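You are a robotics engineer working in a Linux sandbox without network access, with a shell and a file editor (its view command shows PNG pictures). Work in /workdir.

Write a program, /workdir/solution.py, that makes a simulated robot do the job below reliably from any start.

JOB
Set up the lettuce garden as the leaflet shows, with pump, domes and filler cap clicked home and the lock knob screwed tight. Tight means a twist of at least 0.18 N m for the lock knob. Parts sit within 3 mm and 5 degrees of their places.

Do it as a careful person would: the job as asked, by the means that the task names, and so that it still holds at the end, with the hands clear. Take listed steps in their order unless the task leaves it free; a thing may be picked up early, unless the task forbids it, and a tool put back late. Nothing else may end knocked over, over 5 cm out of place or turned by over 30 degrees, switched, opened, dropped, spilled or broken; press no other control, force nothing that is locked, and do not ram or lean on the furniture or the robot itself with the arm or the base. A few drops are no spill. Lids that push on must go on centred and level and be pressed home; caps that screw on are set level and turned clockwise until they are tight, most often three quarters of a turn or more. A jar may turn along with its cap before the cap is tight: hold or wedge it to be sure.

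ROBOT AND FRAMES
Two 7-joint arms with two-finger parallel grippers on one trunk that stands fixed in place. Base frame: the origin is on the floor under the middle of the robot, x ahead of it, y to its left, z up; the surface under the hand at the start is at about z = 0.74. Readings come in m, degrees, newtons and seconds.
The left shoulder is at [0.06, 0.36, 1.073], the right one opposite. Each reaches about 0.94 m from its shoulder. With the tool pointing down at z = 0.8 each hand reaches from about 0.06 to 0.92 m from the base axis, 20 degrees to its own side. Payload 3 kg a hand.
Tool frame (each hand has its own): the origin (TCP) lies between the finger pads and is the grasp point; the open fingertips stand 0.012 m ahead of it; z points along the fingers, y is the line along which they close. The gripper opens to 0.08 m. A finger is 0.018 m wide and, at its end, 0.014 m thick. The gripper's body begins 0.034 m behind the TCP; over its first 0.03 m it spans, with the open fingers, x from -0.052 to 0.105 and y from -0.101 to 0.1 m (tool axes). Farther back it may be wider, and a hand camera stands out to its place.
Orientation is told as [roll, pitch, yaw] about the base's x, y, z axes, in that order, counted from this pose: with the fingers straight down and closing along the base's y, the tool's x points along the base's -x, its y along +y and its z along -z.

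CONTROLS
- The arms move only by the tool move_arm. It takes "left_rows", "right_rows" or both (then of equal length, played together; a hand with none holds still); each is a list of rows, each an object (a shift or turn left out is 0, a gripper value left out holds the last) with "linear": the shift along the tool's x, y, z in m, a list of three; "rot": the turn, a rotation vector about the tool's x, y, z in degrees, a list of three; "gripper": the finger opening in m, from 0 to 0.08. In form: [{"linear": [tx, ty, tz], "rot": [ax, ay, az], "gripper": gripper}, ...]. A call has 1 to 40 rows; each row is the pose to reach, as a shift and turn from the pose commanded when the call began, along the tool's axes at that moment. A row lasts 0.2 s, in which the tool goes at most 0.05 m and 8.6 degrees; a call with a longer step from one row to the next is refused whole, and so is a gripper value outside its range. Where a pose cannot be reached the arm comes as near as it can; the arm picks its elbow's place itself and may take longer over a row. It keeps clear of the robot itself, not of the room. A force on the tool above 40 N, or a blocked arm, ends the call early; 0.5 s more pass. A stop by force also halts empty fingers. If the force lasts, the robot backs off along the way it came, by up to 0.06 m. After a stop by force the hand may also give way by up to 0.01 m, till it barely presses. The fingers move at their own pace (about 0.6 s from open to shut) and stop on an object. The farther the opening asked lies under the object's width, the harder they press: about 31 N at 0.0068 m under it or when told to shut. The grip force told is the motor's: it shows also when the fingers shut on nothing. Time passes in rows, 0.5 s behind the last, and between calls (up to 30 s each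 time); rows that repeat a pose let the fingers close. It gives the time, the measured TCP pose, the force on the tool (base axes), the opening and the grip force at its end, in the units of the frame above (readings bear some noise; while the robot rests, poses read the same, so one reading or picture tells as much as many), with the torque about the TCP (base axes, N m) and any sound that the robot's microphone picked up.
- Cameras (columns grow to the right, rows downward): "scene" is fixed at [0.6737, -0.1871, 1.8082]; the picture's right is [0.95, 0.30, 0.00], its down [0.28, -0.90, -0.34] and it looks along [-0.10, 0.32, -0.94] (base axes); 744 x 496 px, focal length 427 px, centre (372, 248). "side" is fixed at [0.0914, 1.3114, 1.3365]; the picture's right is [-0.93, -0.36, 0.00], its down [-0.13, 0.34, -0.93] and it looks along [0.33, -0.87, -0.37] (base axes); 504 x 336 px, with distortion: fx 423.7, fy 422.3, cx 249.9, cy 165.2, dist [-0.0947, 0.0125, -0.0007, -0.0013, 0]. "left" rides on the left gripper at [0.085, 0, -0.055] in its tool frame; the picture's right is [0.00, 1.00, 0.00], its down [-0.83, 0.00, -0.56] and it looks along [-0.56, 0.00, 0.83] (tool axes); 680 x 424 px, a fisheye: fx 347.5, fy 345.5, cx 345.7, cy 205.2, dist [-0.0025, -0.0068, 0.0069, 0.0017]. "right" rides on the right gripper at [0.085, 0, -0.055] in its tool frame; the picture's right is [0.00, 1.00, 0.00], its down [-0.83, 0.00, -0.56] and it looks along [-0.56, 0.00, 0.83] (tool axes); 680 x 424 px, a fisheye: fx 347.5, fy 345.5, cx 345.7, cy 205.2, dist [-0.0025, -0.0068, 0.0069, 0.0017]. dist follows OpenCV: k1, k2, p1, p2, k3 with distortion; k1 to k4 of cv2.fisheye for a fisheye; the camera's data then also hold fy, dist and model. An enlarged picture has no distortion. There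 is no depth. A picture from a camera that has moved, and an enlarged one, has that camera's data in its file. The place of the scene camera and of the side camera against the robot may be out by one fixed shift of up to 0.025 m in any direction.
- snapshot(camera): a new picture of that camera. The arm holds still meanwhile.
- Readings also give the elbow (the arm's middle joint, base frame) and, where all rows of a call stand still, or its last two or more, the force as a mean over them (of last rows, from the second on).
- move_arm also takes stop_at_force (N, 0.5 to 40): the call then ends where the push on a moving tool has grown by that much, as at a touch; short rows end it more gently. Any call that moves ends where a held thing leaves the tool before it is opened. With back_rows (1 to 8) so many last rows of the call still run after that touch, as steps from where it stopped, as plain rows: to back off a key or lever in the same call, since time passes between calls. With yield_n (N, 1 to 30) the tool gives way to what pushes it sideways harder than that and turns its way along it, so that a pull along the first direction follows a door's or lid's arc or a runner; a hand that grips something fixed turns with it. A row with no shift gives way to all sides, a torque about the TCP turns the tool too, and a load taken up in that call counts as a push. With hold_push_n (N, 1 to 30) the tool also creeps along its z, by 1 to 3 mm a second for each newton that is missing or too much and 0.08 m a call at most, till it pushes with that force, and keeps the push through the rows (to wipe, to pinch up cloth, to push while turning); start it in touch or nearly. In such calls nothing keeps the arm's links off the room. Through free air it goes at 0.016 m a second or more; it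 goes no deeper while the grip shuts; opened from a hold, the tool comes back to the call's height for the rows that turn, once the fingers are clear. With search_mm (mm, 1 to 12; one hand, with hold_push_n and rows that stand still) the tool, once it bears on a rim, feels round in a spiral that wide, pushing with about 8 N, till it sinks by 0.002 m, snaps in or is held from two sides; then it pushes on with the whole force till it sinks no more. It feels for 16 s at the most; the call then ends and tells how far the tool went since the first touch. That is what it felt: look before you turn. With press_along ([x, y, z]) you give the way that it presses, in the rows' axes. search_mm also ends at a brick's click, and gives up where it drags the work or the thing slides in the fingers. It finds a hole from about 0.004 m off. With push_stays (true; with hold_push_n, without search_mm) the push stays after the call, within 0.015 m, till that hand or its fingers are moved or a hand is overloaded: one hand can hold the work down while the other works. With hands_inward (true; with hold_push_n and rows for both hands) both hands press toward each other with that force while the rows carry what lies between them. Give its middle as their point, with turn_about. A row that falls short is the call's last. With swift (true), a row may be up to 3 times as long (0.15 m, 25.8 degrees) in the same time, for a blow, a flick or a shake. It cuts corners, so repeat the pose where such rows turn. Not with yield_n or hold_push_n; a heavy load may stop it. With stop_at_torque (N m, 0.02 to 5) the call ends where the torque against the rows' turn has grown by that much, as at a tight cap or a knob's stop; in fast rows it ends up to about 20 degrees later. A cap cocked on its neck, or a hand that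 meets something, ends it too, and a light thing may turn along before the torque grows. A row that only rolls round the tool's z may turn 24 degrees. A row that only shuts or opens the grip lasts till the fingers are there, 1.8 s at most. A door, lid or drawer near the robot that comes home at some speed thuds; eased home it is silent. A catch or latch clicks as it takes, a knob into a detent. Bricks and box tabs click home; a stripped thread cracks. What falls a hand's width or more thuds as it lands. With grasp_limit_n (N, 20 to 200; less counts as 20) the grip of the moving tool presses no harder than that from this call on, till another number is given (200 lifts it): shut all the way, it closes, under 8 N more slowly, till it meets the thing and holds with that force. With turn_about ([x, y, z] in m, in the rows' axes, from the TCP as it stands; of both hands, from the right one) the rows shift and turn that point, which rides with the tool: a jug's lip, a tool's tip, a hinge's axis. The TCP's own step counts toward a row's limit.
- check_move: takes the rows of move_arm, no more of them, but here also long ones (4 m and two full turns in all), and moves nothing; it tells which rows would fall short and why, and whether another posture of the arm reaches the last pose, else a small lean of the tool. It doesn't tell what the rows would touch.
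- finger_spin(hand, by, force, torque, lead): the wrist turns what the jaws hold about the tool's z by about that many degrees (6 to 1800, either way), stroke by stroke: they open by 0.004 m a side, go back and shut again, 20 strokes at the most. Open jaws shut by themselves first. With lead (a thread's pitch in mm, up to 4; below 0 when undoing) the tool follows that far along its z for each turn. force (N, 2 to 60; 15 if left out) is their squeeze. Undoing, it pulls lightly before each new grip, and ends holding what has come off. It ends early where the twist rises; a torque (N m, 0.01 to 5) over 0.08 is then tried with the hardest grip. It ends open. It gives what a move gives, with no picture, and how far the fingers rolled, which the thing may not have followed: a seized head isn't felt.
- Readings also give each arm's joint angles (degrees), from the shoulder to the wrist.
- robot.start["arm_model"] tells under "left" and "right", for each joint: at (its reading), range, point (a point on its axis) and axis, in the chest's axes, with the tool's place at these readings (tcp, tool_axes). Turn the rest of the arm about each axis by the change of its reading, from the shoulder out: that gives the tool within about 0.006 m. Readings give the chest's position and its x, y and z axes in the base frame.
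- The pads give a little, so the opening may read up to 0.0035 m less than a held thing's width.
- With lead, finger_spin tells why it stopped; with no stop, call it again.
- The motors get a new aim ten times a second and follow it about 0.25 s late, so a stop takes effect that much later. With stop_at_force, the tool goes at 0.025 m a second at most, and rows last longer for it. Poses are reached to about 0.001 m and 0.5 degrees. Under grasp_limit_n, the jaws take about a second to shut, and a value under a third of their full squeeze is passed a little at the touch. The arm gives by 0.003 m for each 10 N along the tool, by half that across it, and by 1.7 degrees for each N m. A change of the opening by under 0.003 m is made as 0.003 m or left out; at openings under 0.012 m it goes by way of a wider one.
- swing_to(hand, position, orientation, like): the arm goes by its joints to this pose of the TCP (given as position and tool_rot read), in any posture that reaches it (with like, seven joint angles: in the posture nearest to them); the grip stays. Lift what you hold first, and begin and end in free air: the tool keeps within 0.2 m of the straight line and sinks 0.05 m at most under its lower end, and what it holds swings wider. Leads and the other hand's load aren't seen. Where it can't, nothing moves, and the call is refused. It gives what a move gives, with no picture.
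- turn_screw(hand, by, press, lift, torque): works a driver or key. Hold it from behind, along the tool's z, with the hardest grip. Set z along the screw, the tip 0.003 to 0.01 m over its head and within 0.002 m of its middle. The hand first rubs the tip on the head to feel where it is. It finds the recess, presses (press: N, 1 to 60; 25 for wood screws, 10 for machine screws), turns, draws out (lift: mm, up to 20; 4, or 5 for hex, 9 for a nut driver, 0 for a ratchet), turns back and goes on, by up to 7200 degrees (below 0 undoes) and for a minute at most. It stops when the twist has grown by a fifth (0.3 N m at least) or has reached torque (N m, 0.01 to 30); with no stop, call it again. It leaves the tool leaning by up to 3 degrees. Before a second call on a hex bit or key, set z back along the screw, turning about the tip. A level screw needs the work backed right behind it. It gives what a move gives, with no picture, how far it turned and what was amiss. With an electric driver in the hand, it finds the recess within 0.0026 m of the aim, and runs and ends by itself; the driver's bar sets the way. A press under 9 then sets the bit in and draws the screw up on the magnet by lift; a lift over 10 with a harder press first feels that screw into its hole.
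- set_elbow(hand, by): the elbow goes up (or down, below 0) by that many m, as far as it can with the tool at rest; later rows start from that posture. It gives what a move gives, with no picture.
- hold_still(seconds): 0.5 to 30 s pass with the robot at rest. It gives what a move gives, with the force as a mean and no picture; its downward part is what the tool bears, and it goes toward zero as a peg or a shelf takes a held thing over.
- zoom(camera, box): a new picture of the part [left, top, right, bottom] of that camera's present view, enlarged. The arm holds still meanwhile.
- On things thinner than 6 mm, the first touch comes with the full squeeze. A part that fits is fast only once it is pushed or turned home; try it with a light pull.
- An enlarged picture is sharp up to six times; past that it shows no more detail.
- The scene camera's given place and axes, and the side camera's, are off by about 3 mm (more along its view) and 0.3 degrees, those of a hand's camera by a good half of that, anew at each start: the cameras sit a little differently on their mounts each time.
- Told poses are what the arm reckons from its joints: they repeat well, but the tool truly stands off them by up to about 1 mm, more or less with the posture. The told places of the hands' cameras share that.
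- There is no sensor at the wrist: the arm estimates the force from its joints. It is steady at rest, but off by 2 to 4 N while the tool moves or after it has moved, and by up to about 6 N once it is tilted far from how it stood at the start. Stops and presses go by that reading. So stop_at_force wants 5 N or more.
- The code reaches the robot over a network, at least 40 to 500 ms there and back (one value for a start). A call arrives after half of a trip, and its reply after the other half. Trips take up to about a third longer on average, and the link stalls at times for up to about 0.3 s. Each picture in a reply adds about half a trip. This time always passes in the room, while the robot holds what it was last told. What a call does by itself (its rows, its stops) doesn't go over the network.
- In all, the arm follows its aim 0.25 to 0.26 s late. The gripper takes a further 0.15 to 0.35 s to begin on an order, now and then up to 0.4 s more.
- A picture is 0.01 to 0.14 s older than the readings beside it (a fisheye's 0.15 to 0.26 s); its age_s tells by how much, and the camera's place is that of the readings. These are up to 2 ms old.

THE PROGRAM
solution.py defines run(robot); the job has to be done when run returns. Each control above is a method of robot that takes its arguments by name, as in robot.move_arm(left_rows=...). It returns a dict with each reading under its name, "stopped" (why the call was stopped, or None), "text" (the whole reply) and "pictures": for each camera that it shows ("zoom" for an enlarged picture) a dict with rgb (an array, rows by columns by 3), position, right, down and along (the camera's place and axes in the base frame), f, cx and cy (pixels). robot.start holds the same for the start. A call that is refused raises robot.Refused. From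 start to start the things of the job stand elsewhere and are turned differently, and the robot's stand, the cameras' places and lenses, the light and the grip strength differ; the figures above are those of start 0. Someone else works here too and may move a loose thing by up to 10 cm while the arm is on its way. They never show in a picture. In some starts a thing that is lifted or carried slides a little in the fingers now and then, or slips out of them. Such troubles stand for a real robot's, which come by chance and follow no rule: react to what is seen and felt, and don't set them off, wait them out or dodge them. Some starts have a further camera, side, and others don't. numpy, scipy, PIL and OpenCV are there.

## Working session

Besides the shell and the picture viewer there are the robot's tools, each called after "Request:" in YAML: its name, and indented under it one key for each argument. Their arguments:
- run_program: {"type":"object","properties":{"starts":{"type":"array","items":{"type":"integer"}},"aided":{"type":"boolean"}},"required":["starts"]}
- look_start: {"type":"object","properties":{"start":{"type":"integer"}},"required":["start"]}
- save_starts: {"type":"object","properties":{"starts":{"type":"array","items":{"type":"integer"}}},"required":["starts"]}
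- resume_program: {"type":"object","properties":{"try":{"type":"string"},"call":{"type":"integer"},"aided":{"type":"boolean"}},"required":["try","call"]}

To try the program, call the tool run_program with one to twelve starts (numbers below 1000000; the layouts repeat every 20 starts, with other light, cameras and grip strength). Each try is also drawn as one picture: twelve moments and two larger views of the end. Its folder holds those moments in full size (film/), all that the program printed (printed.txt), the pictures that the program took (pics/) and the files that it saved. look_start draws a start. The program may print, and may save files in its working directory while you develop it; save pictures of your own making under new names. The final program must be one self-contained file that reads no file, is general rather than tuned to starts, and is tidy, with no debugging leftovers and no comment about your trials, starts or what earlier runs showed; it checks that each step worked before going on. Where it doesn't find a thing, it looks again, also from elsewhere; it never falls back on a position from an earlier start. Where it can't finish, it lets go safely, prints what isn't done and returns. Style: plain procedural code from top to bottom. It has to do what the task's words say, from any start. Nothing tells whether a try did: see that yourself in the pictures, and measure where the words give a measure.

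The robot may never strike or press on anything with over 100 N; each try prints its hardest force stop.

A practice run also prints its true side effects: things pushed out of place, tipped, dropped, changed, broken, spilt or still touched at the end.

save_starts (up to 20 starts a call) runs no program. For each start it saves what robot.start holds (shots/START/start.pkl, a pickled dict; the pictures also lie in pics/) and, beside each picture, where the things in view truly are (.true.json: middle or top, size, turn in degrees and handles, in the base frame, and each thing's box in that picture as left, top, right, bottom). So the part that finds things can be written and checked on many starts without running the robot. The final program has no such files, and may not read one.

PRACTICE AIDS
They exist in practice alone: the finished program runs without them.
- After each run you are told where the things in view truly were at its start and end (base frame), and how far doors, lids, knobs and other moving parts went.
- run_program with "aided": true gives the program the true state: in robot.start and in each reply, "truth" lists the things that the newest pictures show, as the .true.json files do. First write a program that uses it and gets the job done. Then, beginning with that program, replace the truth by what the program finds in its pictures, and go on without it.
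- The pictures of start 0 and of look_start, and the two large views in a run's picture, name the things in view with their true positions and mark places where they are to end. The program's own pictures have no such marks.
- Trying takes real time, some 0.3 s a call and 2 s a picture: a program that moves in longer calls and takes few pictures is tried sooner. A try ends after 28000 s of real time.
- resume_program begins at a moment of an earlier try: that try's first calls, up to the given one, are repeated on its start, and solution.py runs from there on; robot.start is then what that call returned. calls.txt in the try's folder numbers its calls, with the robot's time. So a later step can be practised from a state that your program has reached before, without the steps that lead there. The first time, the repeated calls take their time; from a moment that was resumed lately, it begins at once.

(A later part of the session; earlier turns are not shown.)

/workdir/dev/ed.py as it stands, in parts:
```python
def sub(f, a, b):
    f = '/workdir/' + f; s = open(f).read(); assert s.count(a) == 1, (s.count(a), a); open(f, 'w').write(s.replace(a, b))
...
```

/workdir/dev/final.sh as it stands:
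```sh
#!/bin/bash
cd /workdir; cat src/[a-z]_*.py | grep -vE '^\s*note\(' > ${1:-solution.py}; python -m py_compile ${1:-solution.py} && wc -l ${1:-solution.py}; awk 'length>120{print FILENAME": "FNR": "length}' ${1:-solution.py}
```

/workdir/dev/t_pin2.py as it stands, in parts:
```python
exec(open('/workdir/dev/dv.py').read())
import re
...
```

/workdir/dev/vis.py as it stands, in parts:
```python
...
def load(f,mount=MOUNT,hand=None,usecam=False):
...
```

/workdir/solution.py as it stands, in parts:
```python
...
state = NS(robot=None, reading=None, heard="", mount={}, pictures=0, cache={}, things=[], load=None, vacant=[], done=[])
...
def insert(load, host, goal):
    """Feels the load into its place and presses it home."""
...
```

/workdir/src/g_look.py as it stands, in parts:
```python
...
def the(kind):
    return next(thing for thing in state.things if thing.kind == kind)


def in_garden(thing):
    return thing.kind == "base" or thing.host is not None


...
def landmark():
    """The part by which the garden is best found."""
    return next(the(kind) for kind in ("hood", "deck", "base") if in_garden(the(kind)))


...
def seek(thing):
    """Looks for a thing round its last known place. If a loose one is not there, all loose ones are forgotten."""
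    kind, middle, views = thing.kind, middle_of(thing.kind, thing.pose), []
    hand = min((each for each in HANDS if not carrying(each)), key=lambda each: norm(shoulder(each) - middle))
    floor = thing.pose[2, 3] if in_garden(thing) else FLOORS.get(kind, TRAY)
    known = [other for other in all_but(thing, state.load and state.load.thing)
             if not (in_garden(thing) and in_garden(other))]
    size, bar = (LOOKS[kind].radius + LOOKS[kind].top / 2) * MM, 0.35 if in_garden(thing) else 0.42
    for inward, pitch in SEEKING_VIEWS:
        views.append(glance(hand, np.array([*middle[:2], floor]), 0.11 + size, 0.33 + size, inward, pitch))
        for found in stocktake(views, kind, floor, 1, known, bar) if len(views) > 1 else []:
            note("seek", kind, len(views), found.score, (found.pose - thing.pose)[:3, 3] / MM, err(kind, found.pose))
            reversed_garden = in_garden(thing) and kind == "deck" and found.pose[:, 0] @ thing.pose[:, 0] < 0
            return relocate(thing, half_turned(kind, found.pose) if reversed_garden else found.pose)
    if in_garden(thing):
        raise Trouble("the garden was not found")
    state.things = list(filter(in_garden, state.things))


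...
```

View /tmp/m.png

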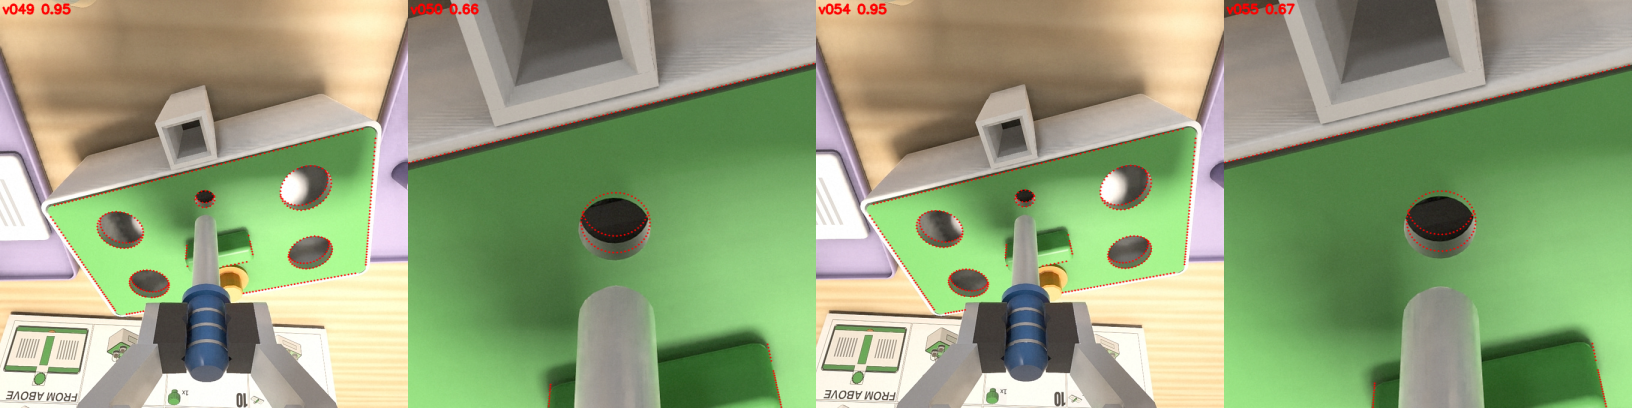

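```bash
cd /workdir; python - <<'E'
import glob,re,collections
import numpy as np
for f in sorted(glob.glob('runs/0[12]*/log.txt')):
    for l in open(f):
        m=re.search(r' seek (\w+) \d \S+ \[([^\]]*)\]',l)
        if m:
            d=np.array(m.group(2).replace(',',' ').split(),float)
            if np.hypot(*d[:2])>10: print(f[5:-8],m.group(1),d[:2].round(), l.split()[0])
c=collections.Counter()
for f in sorted(glob.glob('runs/02*/log.txt')):
    for l in open(f):
        m=re.search(r'hold SLID (\w+)',l)
        if m: c[m.group(1)]+=1
print(c, len(glob.glob('runs/02*/log.txt')))
E
grep -E '^   \.(57[0-9]|58[0-4]) |#57|#58' runs/022_start68/log.txt | cut -c1-210
```

```text
018_start60 hood [73.  4.] #641
018_start66 cap [-30.  48.] #273
020_start61 dome [ 17. -81.] #510
022_start76 cap [24. 19.] #187
026_start93 pump [-31.   4.] #99
Counter({'deck': 7, 'dome': 6, 'hood': 6, 'knob': 4, 'gauge': 3, 'basket': 3, 'cap': 2, 'plug': 2, 'post': 1}) 54
   .570 t=859.1 move_arm {'right_rows': 4} p=[0.7413, -0.3653, 0.9829] r=[-0.2, 0.2, 8.2] F=[2.1, 2.1, 0.3] M=[-0.25, 0.14, -0.06] w=0.0374 g=0.1 E=[0.2809, -0.3611, 1.3132] J=[0, 28, 0, 92, 0, 60, -9] STOP=Non
   .571 t=861.5 move_arm {'right_rows': 9, 'stop_at_force': 8} p=[0.7401, -0.3658, 0.9489] r=[-0.2, 0.3, 8.2] F=[0.2, 0.7, 0.8] M=[-0.07, -0.26, -0.01] w=0.0316 g=0.0 E=[0.289, -0.361, 1.305] J=[0, 30, 0, 94, 0
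#573 v123 c110 again post 0.77 0.767 [ 0.08  0.16 -0.15] [ 0.11 -0.09 -0.05] err [-0.1 -0.2 -0.2] yaw 0 tilt 0
   .574 t=864.7 move_arm {'right_rows': 6, 'stop_at_force': 6} p=[0.7414, -0.3654, 0.9423] r=[0.2, -0.1, 8.2] F=[-0.3, -0.1, 0.2] M=[0.09, -0.29, 0.01] w=0.0316 g=0.1 E=[0.2921, -0.3622, 1.3029] J=[0, 31, 0, 95
   .575 t=865.9 move_arm {'right_rows': 1, 'grasp_limit_n': 60} p=[0.7414, -0.3653, 0.9425] r=[0.3, -0.1, 8.2] F=[-0.4, 0.0, 0.4] M=[0.1, -0.3, -0.01] w=0.0173 g=37.7 E=[0.2921, -0.3622, 1.3029] J=[0, 31, 0, 95
#575 v123 c110 gripped post 0.0173 [ 0.47  0.09 -0.46]
   .576 t=867.8 move_arm {'right_rows': 6} p=[0.7413, -0.3654, 0.9865] r=[0.2, -0.1, 8.2] F=[0.2, -1.9, -0.1] M=[0.12, -0.13, -0.15] w=0.0041 g=37.2 E=[0.28, -0.3609, 1.315] J=[0, 28, 0, 92, 0, 60, -9] STOP=Non
   .577 t=869.4 move_arm {'right_rows': 5} p=[0.7404, -0.3652, 1.0888] r=[0.3, 0.0, 8.2] F=[1.3, 0.7, -0.4] M=[-0.04, 0.22, -0.04] w=0.0041 g=36.7 E=[0.2611, -0.3611, 1.33] J=[0, 23, 0, 84, 0, 73, -9] STOP=None
   .578 t=872.2 swing_to {'hand': 'right', 'position': [0.5306371855236959, 0.052287176505778556, 1.0886345757308702], 'like': [41.23190225951659, 12.866835774632875, 0.0, 99.06160304713747, 0.0, 68.07156117822
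   .579 t=873.1 move_arm {'right_rows': 1} p=[0.531, 0.0535, 1.0597] r=[0.6, -0.2, -3.7] F=[-0.9, 0.4, 22.3] M=[-0.18, -0.2, -0.08] w=0.0048 g=37.1 E=[0.1781, -0.258, 1.36] J=[40, 14, 1, 102, 0, 64, 45] STOP=No
#581 v124 c111 hold SLID post 0.135 0.325 [ 9.38 -0.12 -5.22] [ 0.14  2.48 -0.05] err -
#581 v124 c111 TROUBLE post the post has left the fingers
   .582 t=875.4 move_arm {'left_rows': 1} p=[0.3795, 0.4197, 1.1303] r=[-0.2, 0.1, -0.1] F=[-1.4, -0.1, 0.9] M=[-0.01, -0.28, -0.1] w=0.0796 g=0.2 E=[-0.092, 0.3341, 1.3611] J=[-10, -43, 0, 148, 0, 75, -10] STO
   .583 t=877.5 move_arm {'right_rows': 1} p=[0.5304, 0.0531, 1.0598] r=[0.5, -0.4, -3.7] F=[-0.4, 1.0, 1.2] M=[-0.18, -0.27, -0.06] w=0.0187 g=0.0 E=[0.177, -0.259, 1.361] J=[40, 14, 1, 102, 0, 63, 45] STOP=No
   .584 t=881.1 move_arm {'right_rows': 11, 'stop_at_force': 20} p=[0.5306, 0.0526, 1.1183] r=[0.1, -0.2, -3.7] F=[-0.2, 0.9, -0.9] M=[-0.08, 0.06, -0.12] w=0.0187 g=0.1 E=[0.171, -0.264, 1.365] J=[40, 12, 2, 9
```

```bash
cd /workdir; grep -l -i crack runs/02*/log.txt; grep -h 'heard' runs/02[68]*/log.txt | sed 's/.*heard/heard/' | cut -c1-60 | sed 's/[0-9.]\+/N/g' | sort | uniq -c | sort -rn | head; grep -E 'finger_spin' runs/028_start98/log.txt runs/028_start101/log.txt | sed 's/E=.*STOP/STOP/' | cut -c1-520; cat dev/m_torque.py | head -30
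```

```text
    144 heard: snap
runs/028_start98/log.txt:   .676 t=1186.3 finger_spin {'hand': 'right', 'by': 1440, 'force': 20, 'torque': 0.3, 'lead': 1.0} p=[0.5085, 0.1226, 1.0144] r=[-0.4, -0.3, -52.3] F=[-0.7, 0.0, 1.1] M=[0.03, -0.12, 0.06] w=0.0451 g=0.0 STOP=None | fingers rolled: 950.0 / strokes: 6
runs/028_start98/log.txt:   .677 t=1249.8 finger_spin {'hand': 'right', 'by': 1440, 'force': 20, 'torque': 0.3, 'lead': 1.0} p=[0.5088, 0.1243, 1.0115] r=[0.0, 0.3, -52.7] F=[0.3, 1.1, 1.4] M=[0.0, 0.17, -0.02] w=0.0449 g=0.0 STOP=None | fingers rolled: 900.0 / strokes: 6
runs/028_start98/log.txt:   .678 t=1286.6 finger_spin {'hand': 'right', 'by': 1440, 'force': 20, 'torque': 0.3, 'lead': 1.0} p=[0.5085, 0.1245, 1.01] r=[0.0, 0.3, 5.0] F=[1.9, 1.7, 2.0] M=[0.07, 0.07, 0.01] w=0.0451 g=0.0 STOP=the twist at the wrist rose to the torque asked for | fingers rolled: 318.0 / strokes: 4 / stopped: the twist at the wrist rose to the torque asked for
runs/028_start98/log.txt:   .679 t=1299.6 finger_spin {'hand': 'right', 'by': 1440, 'force': 20, 'torque': 0.3, 'lead': 1.0} p=[0.5078, 0.1249, 1.0101] r=[0.0, 0.2, -9.3] F=[1.5, 0.4, 0.5] M=[0.08, 0.17, -0.09] w=0.0451 g=0.0 STOP=the twist at the wrist rose to the torque asked for | fingers rolled: 11.0 / strokes: 2 / stopped: the twist at the wrist rose to the torque asked for
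runs/028_start101/log.txt:   .680 t=1170.2 finger_spin {'hand': 'left', 'by': 1440, 'force': 20, 'torque': 0.3, 'lead': 1.0} p=[0.6491, 0.2133, 1.0181] r=[-0.1, -0.1, 148.0] F=[0.1, 0.0, 0.6] M=[-0.23, 0.11, -0.2] w=0.045 g=0.0 STOP=None | fingers rolled: 1150.0 / strokes: 7
runs/028_start101/log.txt:   .681 t=1234.0 finger_spin {'hand': 'left', 'by': 1440, 'force': 20, 'torque': 0.3, 'lead': 1.0} p=[0.6513, 0.2136, 1.0159] r=[0.0, 0.1, 147.7] F=[-0.1, 1.5, 1.3] M=[-0.24, -0.06, 0.03] w=0.045 g=0.1 STOP=None | fingers rolled: 900.0 / strokes: 6
runs/028_start101/log.txt:   .682 t=1261.5 finger_spin {'hand': 'left', 'by': 1440, 'force': 20, 'torque': 0.3, 'lead': 1.0} p=[0.6509, 0.2146, 1.0153] r=[-0.2, 0.2, -153.4] F=[0.6, 1.1, 0.6] M=[-0.05, 0.06, -0.14] w=0.0447 g=0.0 STOP=the twist at the wrist rose to the torque asked for | fingers rolled: 142.0 / strokes: 3 / stopped: the twist at the wrist rose to the torque asked for
runs/028_start101/log.txt:   .683 t=1274.3 finger_spin {'hand': 'left', 'by': 1440, 'force': 20, 'torque': 0.3, 'lead': 1.0} p=[0.651, 0.2149, 1.0152] r=[-0.1, 0.3, -162.2] F=[-0.6, 0.9, 2.6] M=[-0.32, 0.03, -0.2] w=0.045 g=0.1 STOP=the twist at the wrist rose to the torque asked for | fingers rolled: 2.0 / strokes: 2 / stopped: the twist at the wrist rose to the torque asked for

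def run(robot):
    state.robot, state.reading = _Robot(robot), robot.start
    state.robot.start = {**robot.start, 'arm_model': {h: {'point': [[0.06, s * .36, 0]]} for h, s in (('left', 1), ('right', -1))}}
    h = 'right'
    def truth():
        r = state.robot.snapshot(camera='scene')
        note([(t['name'].split()[-1], t['centre'], t['yaw'], t['tilt']) for t in r['truth'] if t['name'].split()[-1] in ('base', 'hood', 'knob')])
        p = state.robot.zoom(camera=h, box=[240, 230, 434, 424])['pictures']['zoom']; _dev.n += 1
        cv2.imwrite(f'k{_dev.n}.jpg', p['rgb'][..., ::-1]); note('yaw', state.reading[h + '_tool_rot'])
    truth()
    # slow roll with the moment read at each step
    set_fingers(h, 0, grasp_limit_n=200)
    for k in range(10):
        command('move_arm', right_rows=[{'rot': [0, 0, 1.5]}] * 3)
    for k in range(6):
        command('move_arm', right_rows=[{'rot': [0, 0, -1.0]}] * 3)
    set_fingers(h, 0.045); truth()
    for k in range(3):
        command('move_arm', right_rows=[{'rot': [0, 0, 1.5]}] * 3)
    for k in range(3):
        command('move_arm', right_rows=[{'rot': [0, 0, -1.5]}] * 3)
    for tq in (0.3, 0.4, 0.5, 0.7):
        command('finger_spin', hand=h, by=60, force=20, torque=tq, lead=1.0); truth()
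```

```bash
cd /workdir; for d in $(grep -l "'torque': 0.7" runs/*/log.txt); do echo $d; grep '^   \.' $d | sed -E 's/.*(move_arm|finger_spin) (\{[^}]*\}).* r=(\[[^]]*\]).* M=(\[[^]]*\]).*g=([0-9.]+).*STOP=(.*)/\1 \2 r=\3 M=\4 g=\5 \6/' | cut -c1-230; done
```

```text
runs/014_start30/log.txt
move_arm {'right_rows': 1, 'grasp_limit_n': 200} r=[0.8, -0.4, -1.3] M=[-0.21, 0.01, 0.1] g=27.9 None | 
move_arm {'right_rows': 3} r=[0.8, -0.3, -2.5] M=[-0.15, 0.2, 0.27] g=27.5 None | 
move_arm {'right_rows': 3} r=[0.8, -0.4, -4.0] M=[-0.24, 0.15, 0.53] g=28.7 None | 
move_arm {'right_rows': 3} r=[0.8, -0.5, -5.1] M=[-0.06, 0.21, 0.62] g=28.3 None | 
move_arm {'right_rows': 3} r=[0.8, -0.3, -7.0] M=[-0.13, 0.08, 0.45] g=28.2 None | 
move_arm {'right_rows': 3} r=[0.7, -0.3, -8.2] M=[-0.09, 0.22, 0.38] g=27.8 None | 
move_arm {'right_rows': 3} r=[0.6, -0.4, -9.8] M=[0.01, 0.17, 0.2] g=28.1 None | 
move_arm {'right_rows': 3} r=[0.7, -0.4, -11.4] M=[0.01, 0.01, 0.16] g=28.1 None | 
move_arm {'right_rows': 3} r=[0.6, -0.3, -12.8] M=[-0.1, -0.01, 0.12] g=27.8 None | 
move_arm {'right_rows': 3} r=[0.5, -0.4, -14.3] M=[-0.17, 0.19, 0.19] g=27.5 None | 
move_arm {'right_rows': 3} r=[0.9, -0.2, -16.0] M=[-0.1, 0.08, 0.23] g=28.1 None | 
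move_arm {'right_rows': 3} r=[1.0, -0.2, -15.4] M=[-0.13, -0.04, 0.1] g=28.1 None | 
move_arm {'right_rows': 3} r=[1.0, -0.3, -14.6] M=[-0.24, 0.15, 0.09] g=28.0 None | 
move_arm {'right_rows': 3} r=[1.0, -0.3, -13.6] M=[-0.04, 0.15, 0.07] g=27.8 None | 
move_arm {'right_rows': 3} r=[0.9, -0.3, -12.6] M=[-0.06, 0.18, -0.01] g=28.1 None | 
move_arm {'right_rows': 3} r=[0.8, -0.3, -11.7] M=[-0.19, 0.15, -0.14] g=28.1 None | 
move_arm {'right_rows': 3} r=[0.8, -0.2, -10.9] M=[-0.18, 0.17, -0.29] g=28.7 None | 
move_arm {'right_rows': 1} r=[0.8, -0.2, -10.4] M=[-0.04, 0.22, -0.09] g=0.0 None | 
move_arm {'right_rows': 3} r=[0.8, -0.2, -11.9] M=[-0.06, 0.18, -0.12] g=0.1 None | 
move_arm {'right_rows': 3} r=[0.8, -0.2, -13.4] M=[-0.13, 0.22, 0.02] g=0.0 None | 
move_arm {'right_rows': 3} r=[0.8, -0.2, -14.7] M=[-0.03, 0.11, 0.08] g=0.0 None | 
move_arm {'right_rows': 3} r=[0.8, -0.2, -13.3] M=[0.17, 0.11, 0.08] g=0.1 None | 
move_arm {'right_rows': 3} r=[0.8, -0.2, -11.8] M=[0.16, 0.07, 0.04] g=0.1 None | 
move_arm {'right_rows': 3} r=[0.8, -0.2, -10.5] M=[0.08, 0.13, 0.08] g=0.0 None | 
finger_spin {'hand': 'right', 'by': 60, 'force': 20, 'torque': 0.3, 'lead': 1.0} r=[0.9, -0.1, -25.4] M=[0.05, 0.44, -0.06] g=0.1 the twist at the wrist rose to the torque asked for | fingers rolled: 2.0 / strokes: 2 / stopped: th
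finger_spin {'hand': 'right', 'by': 60, 'force': 20, 'torque': 0.4, 'lead': 1.0} r=[0.6, -0.3, -24.1] M=[0.04, 0.09, -0.05] g=0.0 None | fingers rolled: 60.0 / strokes: 2
finger_spin {'hand': 'right', 'by': 60, 'force': 20, 'torque': 0.5, 'lead': 1.0} r=[0.3, -0.2, -22.5] M=[0.12, 0.25, -0.1] g=0.1 None | fingers rolled: 60.0 / strokes: 2
finger_spin {'hand': 'right', 'by': 60, 'force': 20, 'torque': 0.7, 'lead': 1.0} r=[0.4, 0.2, -82.8] M=[0.12, 0.04, 0.03] g=0.1 None | fingers rolled: 60.0 / strokes: 1
```

```bash
cd /workdir; python - <<'E'
import glob,re
for f in sorted(glob.glob('runs/02[0-8]*/log.txt')):
    t=open(f).read()
    sp=re.findall(r'finger_spin.*fingers rolled: (-?[\d.]+)(.*)',t)
    if not sp: continue
    g=max(map(float,re.findall(r' g=([\d.]+)',t)))
    print(f[5:-8],g,' '.join('%d%s'%(float(a),'T' if 'twist' in b else '') for a,b in sp), end=' | ')
E
```

```text
020_start61 24.9 1150 900 156T 8T | 020_start62 30.7 1000 890 312T 11T | 020_start63 43.7 1010 890 286T 11T | 020_start64 41.7 970 900 312T 9T | 021_start66 33.7 940 900 319T 2T | 021_start68 37.7 950 900 329T 31T 38T 860 86 0 | 021_start70 29.8 980 900 318T 2T | 021_start71 30.7 960 890 311T 2T | 021_start72 31.6 1130 900 142T 22T 11T | 021_start78 30.7 950 900 312T 11T | 022_start73 27.8 920 900 364T 2T | 022_start75 44.8 960 900 312T 2T | 022_start76 31.8 1000 900 304T 8T | 023_start68 37.8 960 890 385T 32T | 023_start74 31.7 1110 900 185T 11T | 023_start79 31.7 950 900 364T 2T | 023_start80 30.7 1120 900 191T 2T | 023_start81 42.6 1140 900 135T 2T | 024_start82 40.8 1000 890 312T 8T | 024_start83 44.6 1010 890 287T 12T | 024_start84 30.9 970 900 318T 18T | 024_start85 39.7 960 900 313T 2T | 026_start77 34.6 960 900 312T 13T | 026_start86 44.9 950 890 313T 2T | 026_start90 38.8 970 900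 313T 2T | 026_start91 23.9 970 900 313T 2T | 026_start92 43.7 1120 900 140T 2T | 026_start93 40.7 920 900 389T 2T | 028_start100 31.9 1120 900 140T 2T | 028_start101 36.6 1150 900 142T 2T | 028_start102 44.8 1000 890 286T 2T | 028_start103 35.8 1010 890 293T 2T | 028_start98 26.7 950 900 318T 11T | 028_start99 43.6 950 900 319T 2T | 
```

```bash
cd /workdir; cat > /tmp/e.py <<'E'
import sys; sys.path.insert(0,'/workdir/dev')
from ed import *
sub('src/g_look.py','''    return next(the(kind) for kind in ("hood", "deck", "base") if in_garden(the(kind)))''','''    return next(thing for kind in ("hood", "deck", "base") for thing in filter(in_garden, state.things)
                if thing.kind == kind)''')
sub('src/g_look.py','''    state.things = list(filter(in_garden, state.things))''','''    state.things = [each for each in state.things if in_garden(each) or state.load and state.load.thing is each]''')
E
python /tmp/e.py; cp -r src dev/src_029; dev/final.sh; grep -nE 'note|err\(|_dev|truth|open\(' solution.py; md5sum solution.py
```

```text
1458 solution.py
1374:    """Draws the hands up and away from the work, and notes a load that has been lost."""
9a960b3c7ae119b45aa21adebd7e5029  solution.py
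```

Request:
run_program:
  starts: [104,105,106,107,108,109]

```text
start 104: the program ran to its end; ended at 1125 s after 658 calls; force stops 0; side effects: none; picture: runs/029_start104/film.png
truly, at the start (base frame, m): garden base middle [0.59, -0.006, 0.782], turned -93.0 degrees; grow deck middle [0.612, 0.315, 0.757], turned -90.0 degrees; water gauge middle [0.575, 0.175, 0.785], turned -90.0 degrees; grow basket middle [0.512, 0.387, 0.771], turned -90.0 degrees; seed plug middle [0.453, 0.387, 0.774], turned -90.0 degrees; grow basket middle [0.512, 0.319, 0.771], turned -90.0 degrees; seed plug middle [0.453, 0.319, 0.774], turned -90.0 degrees; grow basket middle [0.512, 0.251, 0.771], turned -90.0 degrees; seed plug middle [0.453, 0.251, 0.774], turned -90.0 degrees; grow basket middle [0.512, 0.183, 0.771], turned -90.0 degrees; seed plug middle [0.453, 0.183, 0.774], turned -90.0 degrees; lamp post middle [0.636, -0.411, 0.859], turned -85.0 degrees; lamp hood middle [0.577, -0.273, 0.757], turned -85.0 degrees; water pump middle [0.64, 0.175, 0.768], turned -90.0 degrees; grow dome middle [0.449, -0.092, 0.758], turned 159.0 degrees; grow dome middle [0.44, -0.274, 0.762], turned -85.0 degrees
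truly, at the end (base frame, m): garden base middle [0.591, -0.007, 0.782], turned -93.0 degrees; grow deck middle [0.578, -0.006, 0.832], turned -93.0 degrees; water gauge middle [0.614, -0.008, 0.811], turned -94.0 degrees; grow basket middle [0.609, 0.055, 0.812], turned -93.0 degrees; seed plug middle [0.555, 0.058, 0.819], turned -67.0 degrees; grow basket middle [0.555, 0.058, 0.812], turned -51.0 degrees; seed plug middle [0.61, 0.055, 0.819], turned -64.0 degrees; grow basket middle [0.548, -0.066, 0.812], turned -49.0 degrees; seed plug middle [0.547, -0.067, 0.819], turned -64.0 degrees; grow basket middle [0.602, -0.07, 0.812], turned -64.0 degrees; seed plug middle [0.602, -0.07, 0.819], turned -92.0 degrees; lamp post middle [0.65, -0.011, 0.881], turned -93.0 degrees; lamp hood middle [0.598, -0.008, 0.978], turned -94.0 degrees; water pump middle [0.577, -0.006, 0.77], turned -93.0 degrees; grow dome middle [0.602, -0.07, 0.855], turned 155.0 degrees; grow dome middle [0.548, -0.066, 0.855], turned -88.0 degrees
The lettuce garden is set up.

start 105: the program ran to its end; ended at 1389 s after 659 calls; force stops 0; side effects: none; picture: runs/029_start105/film.png
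truly, at the start (base frame, m): garden base middle [0.541, 0.055, 0.782], turned -90.0 degrees; grow deck middle [0.562, 0.365, 0.757], turned -90.0 degrees; water gauge middle [0.525, 0.225, 0.785], turned -90.0 degrees; grow basket middle [0.462, 0.437, 0.771], turned -90.0 degrees; seed plug middle [0.403, 0.437, 0.774], turned -90.0 degrees; grow basket middle [0.462, 0.369, 0.771], turned -90.0 degrees; seed plug middle [0.403, 0.369, 0.774], turned -90.0 degrees; grow basket middle [0.462, 0.301, 0.771], turned -90.0 degrees; seed plug middle [0.403, 0.301, 0.774], turned -90.0 degrees; grow basket middle [0.462, 0.233, 0.771], turned -90.0 degrees; seed plug middle [0.403, 0.233, 0.774], turned -90.0 degrees; lamp post middle [0.597, -0.379, 0.859], turned -90.0 degrees; lamp hood middle [0.55, -0.237, 0.757], turned -90.0 degrees; water pump middle [0.59, 0.225, 0.768], turned -90.0 degrees; grow dome middle [0.411, -0.036, 0.758], turned -13.0 degrees; grow dome middle [0.414, -0.225, 0.762], turned -90.0 degrees
truly, at the end (base frame, m): garden base middle [0.544, 0.054, 0.782], turned -91.0 degrees; grow deck middle [0.531, 0.054, 0.832], turned -91.0 degrees; water gauge middle [0.568, 0.053, 0.811], turned -91.0 degrees; grow basket middle [0.561, 0.116, 0.812], turned -93.0 degrees; seed plug middle [0.56, 0.116, 0.819], turned -95.0 degrees; grow basket middle [0.506, 0.118, 0.812], turned -139.0 degrees; seed plug middle [0.506, 0.118, 0.819], turned -62.0 degrees; grow basket middle [0.503, -0.007, 0.812], turned -139.0 degrees; seed plug middle [0.504, -0.008, 0.819], turned -61.0 degrees; grow basket middle [0.557, -0.009, 0.812], turned -63.0 degrees; seed plug middle [0.557, -0.009, 0.819], turned -92.0 degrees; lamp post middle [0.603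, 0.052, 0.881], turned -91.0 degrees; lamp hood middle [0.551, 0.054, 0.978], turned -92.0 degrees; water pump middle [0.53, 0.054, 0.77], turned -91.0 degrees; grow dome middle [0.557, -0.009, 0.855], turned -44.0 degrees; grow dome middle [0.503, -0.007, 0.855], turned -91.0 degrees
The lettuce garden is set up.

start 106: the program ran to its end; ended at 1270 s after 688 calls; force stops 0; side effects: none; picture: runs/029_start106/film.png
truly, at the start (base frame, m): garden base middle [0.559, 0.04, 0.782], turned 31.0 degrees; grow deck middle [0.612, 0.365, 0.757], turned -90.0 degrees; water gauge middle [0.575, 0.225, 0.785], turned -90.0 degrees; grow basket middle [0.512, 0.437, 0.771], turned -90.0 degrees; seed plug middle [0.453, 0.437, 0.774], turned -90.0 degrees; grow basket middle [0.512, 0.369, 0.771], turned -90.0 degrees; seed plug middle [0.453, 0.369, 0.774], turned -90.0 degrees; grow basket middle [0.512, 0.301, 0.771], turned -90.0 degrees; seed plug middle [0.453, 0.301, 0.774], turned -90.0 degrees; grow basket middle [0.512, 0.233, 0.771], turned -90.0 degrees; seed plug middle [0.453, 0.233, 0.774], turned -90.0 degrees; lamp post middle [0.656, -0.35, 0.859], turned -86.0 degrees; lamp hood middle [0.6, -0.211, 0.757], turned -86.0 degrees; water pump middle [0.64, 0.225, 0.768], turned -90.0 degrees; grow dome middle [0.458, -0.143, 0.762], turned -86.0 degrees; grow dome middle [0.463, -0.209, 0.762], turned -86.0 degrees
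truly, at the end (base frame, m): garden base middle [0.558, 0.042, 0.782], turned 31.0 degrees; grow deck middle [0.566, 0.031, 0.832], turned 31.0 degrees; water gauge middle [0.547, 0.061, 0.811], turned -118.0 degrees; grow basket middle [0.499, 0.022, 0.812], turned -101.0 degrees; seed plug middle [0.5, 0.023, 0.819], turned -88.0 degrees; grow basket middle [0.527, -0.025, 0.812], turned -104.0 degrees; seed plug middle [0.527, -0.025, 0.819], turned -118.0 degrees; grow basket middle [0.633, 0.039, 0.812], turned -103.0 degrees; seed plug middle [0.634, 0.039, 0.819], turned -118.0 degrees; grow basket middle [0.606, 0.086, 0.812], turned -133.0 degrees; seed plug middle [0.606, 0.086, 0.819], turned -89.0 degrees; lamp post middle [0.528, 0.092, 0.881], turned -59.0 degrees; lamp hood middle [0.555, 0.047, 0.978], turned 31.0 degrees; water pump middle [0.566, 0.03, 0.77], turned -149.0 degrees; grow dome middle [0.606, 0.086, 0.855], turned -115.0 degrees; grow dome middle [0.633, 0.039, 0.855], turned -55.0 degrees
At the pump: the pump is not where it was.
The lettuce garden is set up.

start 107: the program ran to its end; ended at 1351 s after 662 calls; force stops 0; side effects: none; picture: runs/029_start107/film.png
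truly, at the start (base frame, m): garden base middle [0.636, -0.069, 0.782], turned -86.0 degrees; grow deck middle [0.712, 0.254, 0.757], turned -92.0 degrees; water gauge middle [0.67, 0.115, 0.785], turned -92.0 degrees; grow basket middle [0.614, 0.329, 0.771], turned -92.0 degrees; seed plug middle [0.555, 0.331, 0.774], turned -92.0 degrees; grow basket middle [0.612, 0.261, 0.771], turned -92.0 degrees; seed plug middle [0.553, 0.263, 0.774], turned -92.0 degrees; grow basket middle [0.61, 0.193, 0.771], turned -92.0 degrees; seed plug middle [0.551, 0.195, 0.774], turned -92.0 degrees; grow basket middle [0.607, 0.125, 0.771], turned -92.0 degrees; seed plug middle [0.549, 0.127, 0.774], turned -92.0 degrees; lamp post middle [0.745, -0.455, 0.859], turned -90.0 degrees; lamp hood middle [0.699, -0.313, 0.757], turned -90.0 degrees; water pump middle [0.735, 0.113, 0.768], turned -92.0 degrees; grow dome middle [0.501, -0.27, 0.758], turned 105.0 degrees; grow dome middle [0.562, -0.301, 0.762], turned -90.0 degrees
truly, at the end (base frame, m): garden base middle [0.637, -0.069, 0.782], turned -86.0 degrees; grow deck middle [0.624, -0.07, 0.832], turned -86.0 degrees; water gauge middle [0.66, -0.068, 0.811], turned -87.0 degrees; grow basket middle [0.593, -0.011, 0.812], turned -41.0 degrees; seed plug middle [0.594, -0.011, 0.819], turned -116.0 degrees; grow basket middle [0.647, -0.007, 0.812], turned -136.0 degrees; seed plug middle [0.646, -0.007, 0.819], turned -120.0 degrees; grow basket middle [0.602, -0.134, 0.812], turned -132.0 degrees; seed plug middle [0.603, -0.134, 0.819], turned -117.0 degrees; grow basket middle [0.656, -0.131, 0.812], turned -42.0 degrees; seed plug middle [0.656, -0.131, 0.819], turned -87.0 degrees; lamp post middle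 [0.696, -0.065, 0.881], turned -86.0 degrees; lamp hood middle [0.644, -0.069, 0.978], turned -86.0 degrees; water pump middle [0.623, -0.07, 0.77], turned -86.0 degrees; grow dome middle [0.593, -0.011, 0.855], turned 112.0 degrees; grow dome middle [0.602, -0.134, 0.855], turned -109.0 degrees
The lettuce garden is set up.

start 108: the program ran to its end; ended at 1134 s after 673 calls; force stops 0; side effects: none; picture: runs/029_start108/film.png
truly, at the start (base frame, m): garden base middle [0.589, 0.05, 0.782], turned 86.0 degrees; grow deck middle [0.671, 0.353, 0.757], turned -90.0 degrees; water gauge middle [0.634, 0.213, 0.785], turned -90.0 degrees; grow basket middle [0.57, 0.424, 0.771], turned -90.0 degrees; seed plug middle [0.511, 0.424, 0.774], turned -90.0 degrees; grow basket middle [0.571, 0.356, 0.771], turned -90.0 degrees; seed plug middle [0.512, 0.356, 0.774], turned -90.0 degrees; grow basket middle [0.571, 0.288, 0.771], turned -90.0 degrees; seed plug middle [0.512, 0.288, 0.774], turned -90.0 degrees; grow basket middle [0.571, 0.22, 0.771], turned -90.0 degrees; seed plug middle [0.512, 0.22, 0.774], turned -90.0 degrees; lamp post middle [0.741, -0.365, 0.859], turned -82.0 degrees; lamp hood middle [0.674, -0.231, 0.757], turned -82.0 degrees; water pump middle [0.699, 0.213, 0.768], turned -90.0 degrees; grow dome middle [0.528, -0.174, 0.762], turned -82.0 degrees; grow dome middle [0.538, -0.24, 0.762], turned -82.0 degrees
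truly, at the end (base frame, m): garden base middle [0.589, 0.051, 0.782], turned 87.0 degrees; grow deck middle [0.603, 0.05, 0.832], turned 87.0 degrees; water gauge middle [0.566, 0.053, 0.811], turned -93.0 degrees; grow basket middle [0.573, -0.01, 0.812], turned -93.0 degrees; seed plug middle [0.573, -0.01, 0.819], turned -76.0 degrees; grow basket middle [0.627, -0.013, 0.812], turned -48.0 degrees; seed plug middle [0.626, -0.013, 0.819], turned -63.0 degrees; grow basket middle [0.634, 0.111, 0.812], turned -31.0 degrees; seed plug middle [0.634, 0.112, 0.819], turned -63.0 degrees; grow basket middle [0.58, 0.115, 0.812], turned -47.0 degrees; seed plug middle [0.579, 0.115, 0.819], turned -77.0 degrees; lamp post middle [0.53, 0.054, 0.881], turned -93.0 degrees; lamp hood middle [0.582, 0.051, 0.978], turned 86.0 degrees; water pump middle [0.603, 0.05, 0.77], turned -93.0 degrees; grow dome middle [0.58, 0.115, 0.855], turned -82.0 degrees; grow dome middle [0.634, 0.111, 0.855], turned -40.0 degrees
At the dome: the dome is not where it was.
The lettuce garden is set up.

start 109: the program ran to its end; ended at 1171 s after 663 calls; force stops 0; side effects: none; picture: runs/029_start109/film.png
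truly, at the start (base frame, m): garden base middle [0.517, 0.092, 0.782], turned 150.0 degrees; grow deck middle [0.616, 0.408, 0.757], turned -92.0 degrees; water gauge middle [0.575, 0.269, 0.785], turned -92.0 degrees; grow basket middle [0.518, 0.483, 0.771], turned -92.0 degrees; seed plug middle [0.459, 0.485, 0.774], turned -92.0 degrees; grow basket middle [0.516, 0.415, 0.771], turned -92.0 degrees; seed plug middle [0.457, 0.417, 0.774], turned -92.0 degrees; grow basket middle [0.514, 0.347, 0.771], turned -92.0 degrees; seed plug middle [0.455, 0.349, 0.774], turned -92.0 degrees; grow basket middle [0.512, 0.279, 0.771], turned -92.0 degrees; seed plug middle [0.453, 0.281, 0.774], turned -92.0 degrees; lamp post middle [0.669, -0.315, 0.859], turned -94.0 degrees; lamp hood middle [0.633, -0.17, 0.757], turned -94.0 degrees; water pump middle [0.64, 0.267, 0.768], turned -92.0 degrees; grow dome middle [0.523, -0.073, 0.762], turned -49.0 degrees; grow dome middle [0.497, -0.148, 0.762], turned -94.0 degrees
truly, at the end (base frame, m): garden base middle [0.517, 0.092, 0.782], turned 150.0 degrees; grow deck middle [0.525, 0.104, 0.832], turned 150.0 degrees; water gauge middle [0.508, 0.073, 0.811], turned -61.0 degrees; grow basket middle [0.485, 0.159, 0.812], turned -49.0 degrees; seed plug middle [0.458, 0.113, 0.819], turned -96.0 degrees; grow basket middle [0.566, 0.05, 0.812], turned -82.0 degrees; seed plug middle [0.486, 0.159, 0.819], turned -125.0 degrees; grow basket middle [0.593, 0.097, 0.812], turned -79.0 degrees; seed plug middle [0.593, 0.096, 0.819], turned -65.0 degrees; grow basket middle [0.457, 0.113, 0.812], turned -80.0 degrees; seed plug middle [0.567, 0.049, 0.819], turned -79.0 degrees; lamp post middle [0.488, 0.041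, 0.881], turned -120.0 degrees; lamp hood middle [0.514, 0.086, 0.978], turned 150.0 degrees; water pump middle [0.524, 0.104, 0.77], turned -30.0 degrees; grow dome middle [0.457, 0.113, 0.855], turned -83.0 degrees; grow dome middle [0.485, 0.159, 0.855], turned -113.0 degrees
The lettuce garden is set up.
```

```bash
cd /workdir; md5sum solution.py; ls runs | tail -7; ls runs/029_start104 runs/029_start104/film; ls runs/029_start104/pics | wc -l; ls runs/029_start104/pics | tail -8; tail -12 runs/029_start104/calls.txt | cut -c1-250
```

```text
9a960b3c7ae119b45aa21adebd7e5029  solution.py
028_start99
029_start104
029_start105
029_start106
029_start107
029_start108
029_start109
runs/029_start104:
calls.txt
film
film.png
pics
printed.txt
solution.py

runs/029_start104/film:
00_0s.png
01_40s.png
02_104s.png
03_136s.png
04_192s.png
05_270s.png
06_373s.png
07_516s.png
08_706s.png
09_827s.png
10_998s.png
11_1125s.png
284
683_zoom.json
683_zoom.png
691_zoom.json
691_zoom.png
693_zoom.json
693_zoom.png
695_zoom.json
695_zoom.png
647 931.7 s move_arm
648 934.0 s move_arm
649 998.2 s finger_spin
650 1062.6 s finger_spin
651 1100.9 s finger_spin
652 1114.0 s finger_spin
653 1115.8 s move_arm
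654 1116.6 s move_arm
655 1117.5 s move_arm
656 1121.1 s move_arm
657 1123.9 s swing_to
658 1125.2 s move_arm
```

```bash
cd /workdir; cat > dev/ends.py <<'E'
"""sheet of the garden in the last film frame of each try"""
import sys, glob, cv2, numpy as np
ims = []
for d in sys.argv[1:]:
    fs = sorted(glob.glob(d + '/film/*.png')); a = cv2.imread(fs[-1]); b = a.astype(np.float32)
    g = ((b[..., 1] > 1.25 * b[..., 2]) & (b[..., 1] > 1.25 * b[..., 0]) & (b[..., 1] > 40)).astype(np.float32)
    s = cv2.GaussianBlur(g, (0, 0), a.shape[0] / 25); y, x = np.unravel_index(s.argmax(), s.shape); k = a.shape[0] // 4
    c = cv2.resize(cv2.getRectSubPix(a, (2 * k, 2 * k), (float(x), float(y))), (420, 420), interpolation=cv2.INTER_CUBIC)
    cv2.putText(c, d.split('start')[-1], (4, 22), 0, .7, (0, 0, 255), 2, cv2.LINE_AA); ims.append(c)
while len(ims) % 3: ims.append(ims[0] * 0)
cv2.imwrite('/tmp/m.png', np.vstack([np.hstack(ims[i:i + 3]) for i in range(0, len(ims), 3)]))
E
python dev/ends.py runs/029*; for d in runs/029*; do echo $d $(grep -c finger_spin $d/calls.txt); done
```

```text
runs/029_start104 4
runs/029_start105 4
runs/029_start106 4
runs/029_start107 4
runs/029_start108 4
runs/029_start109 4
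```

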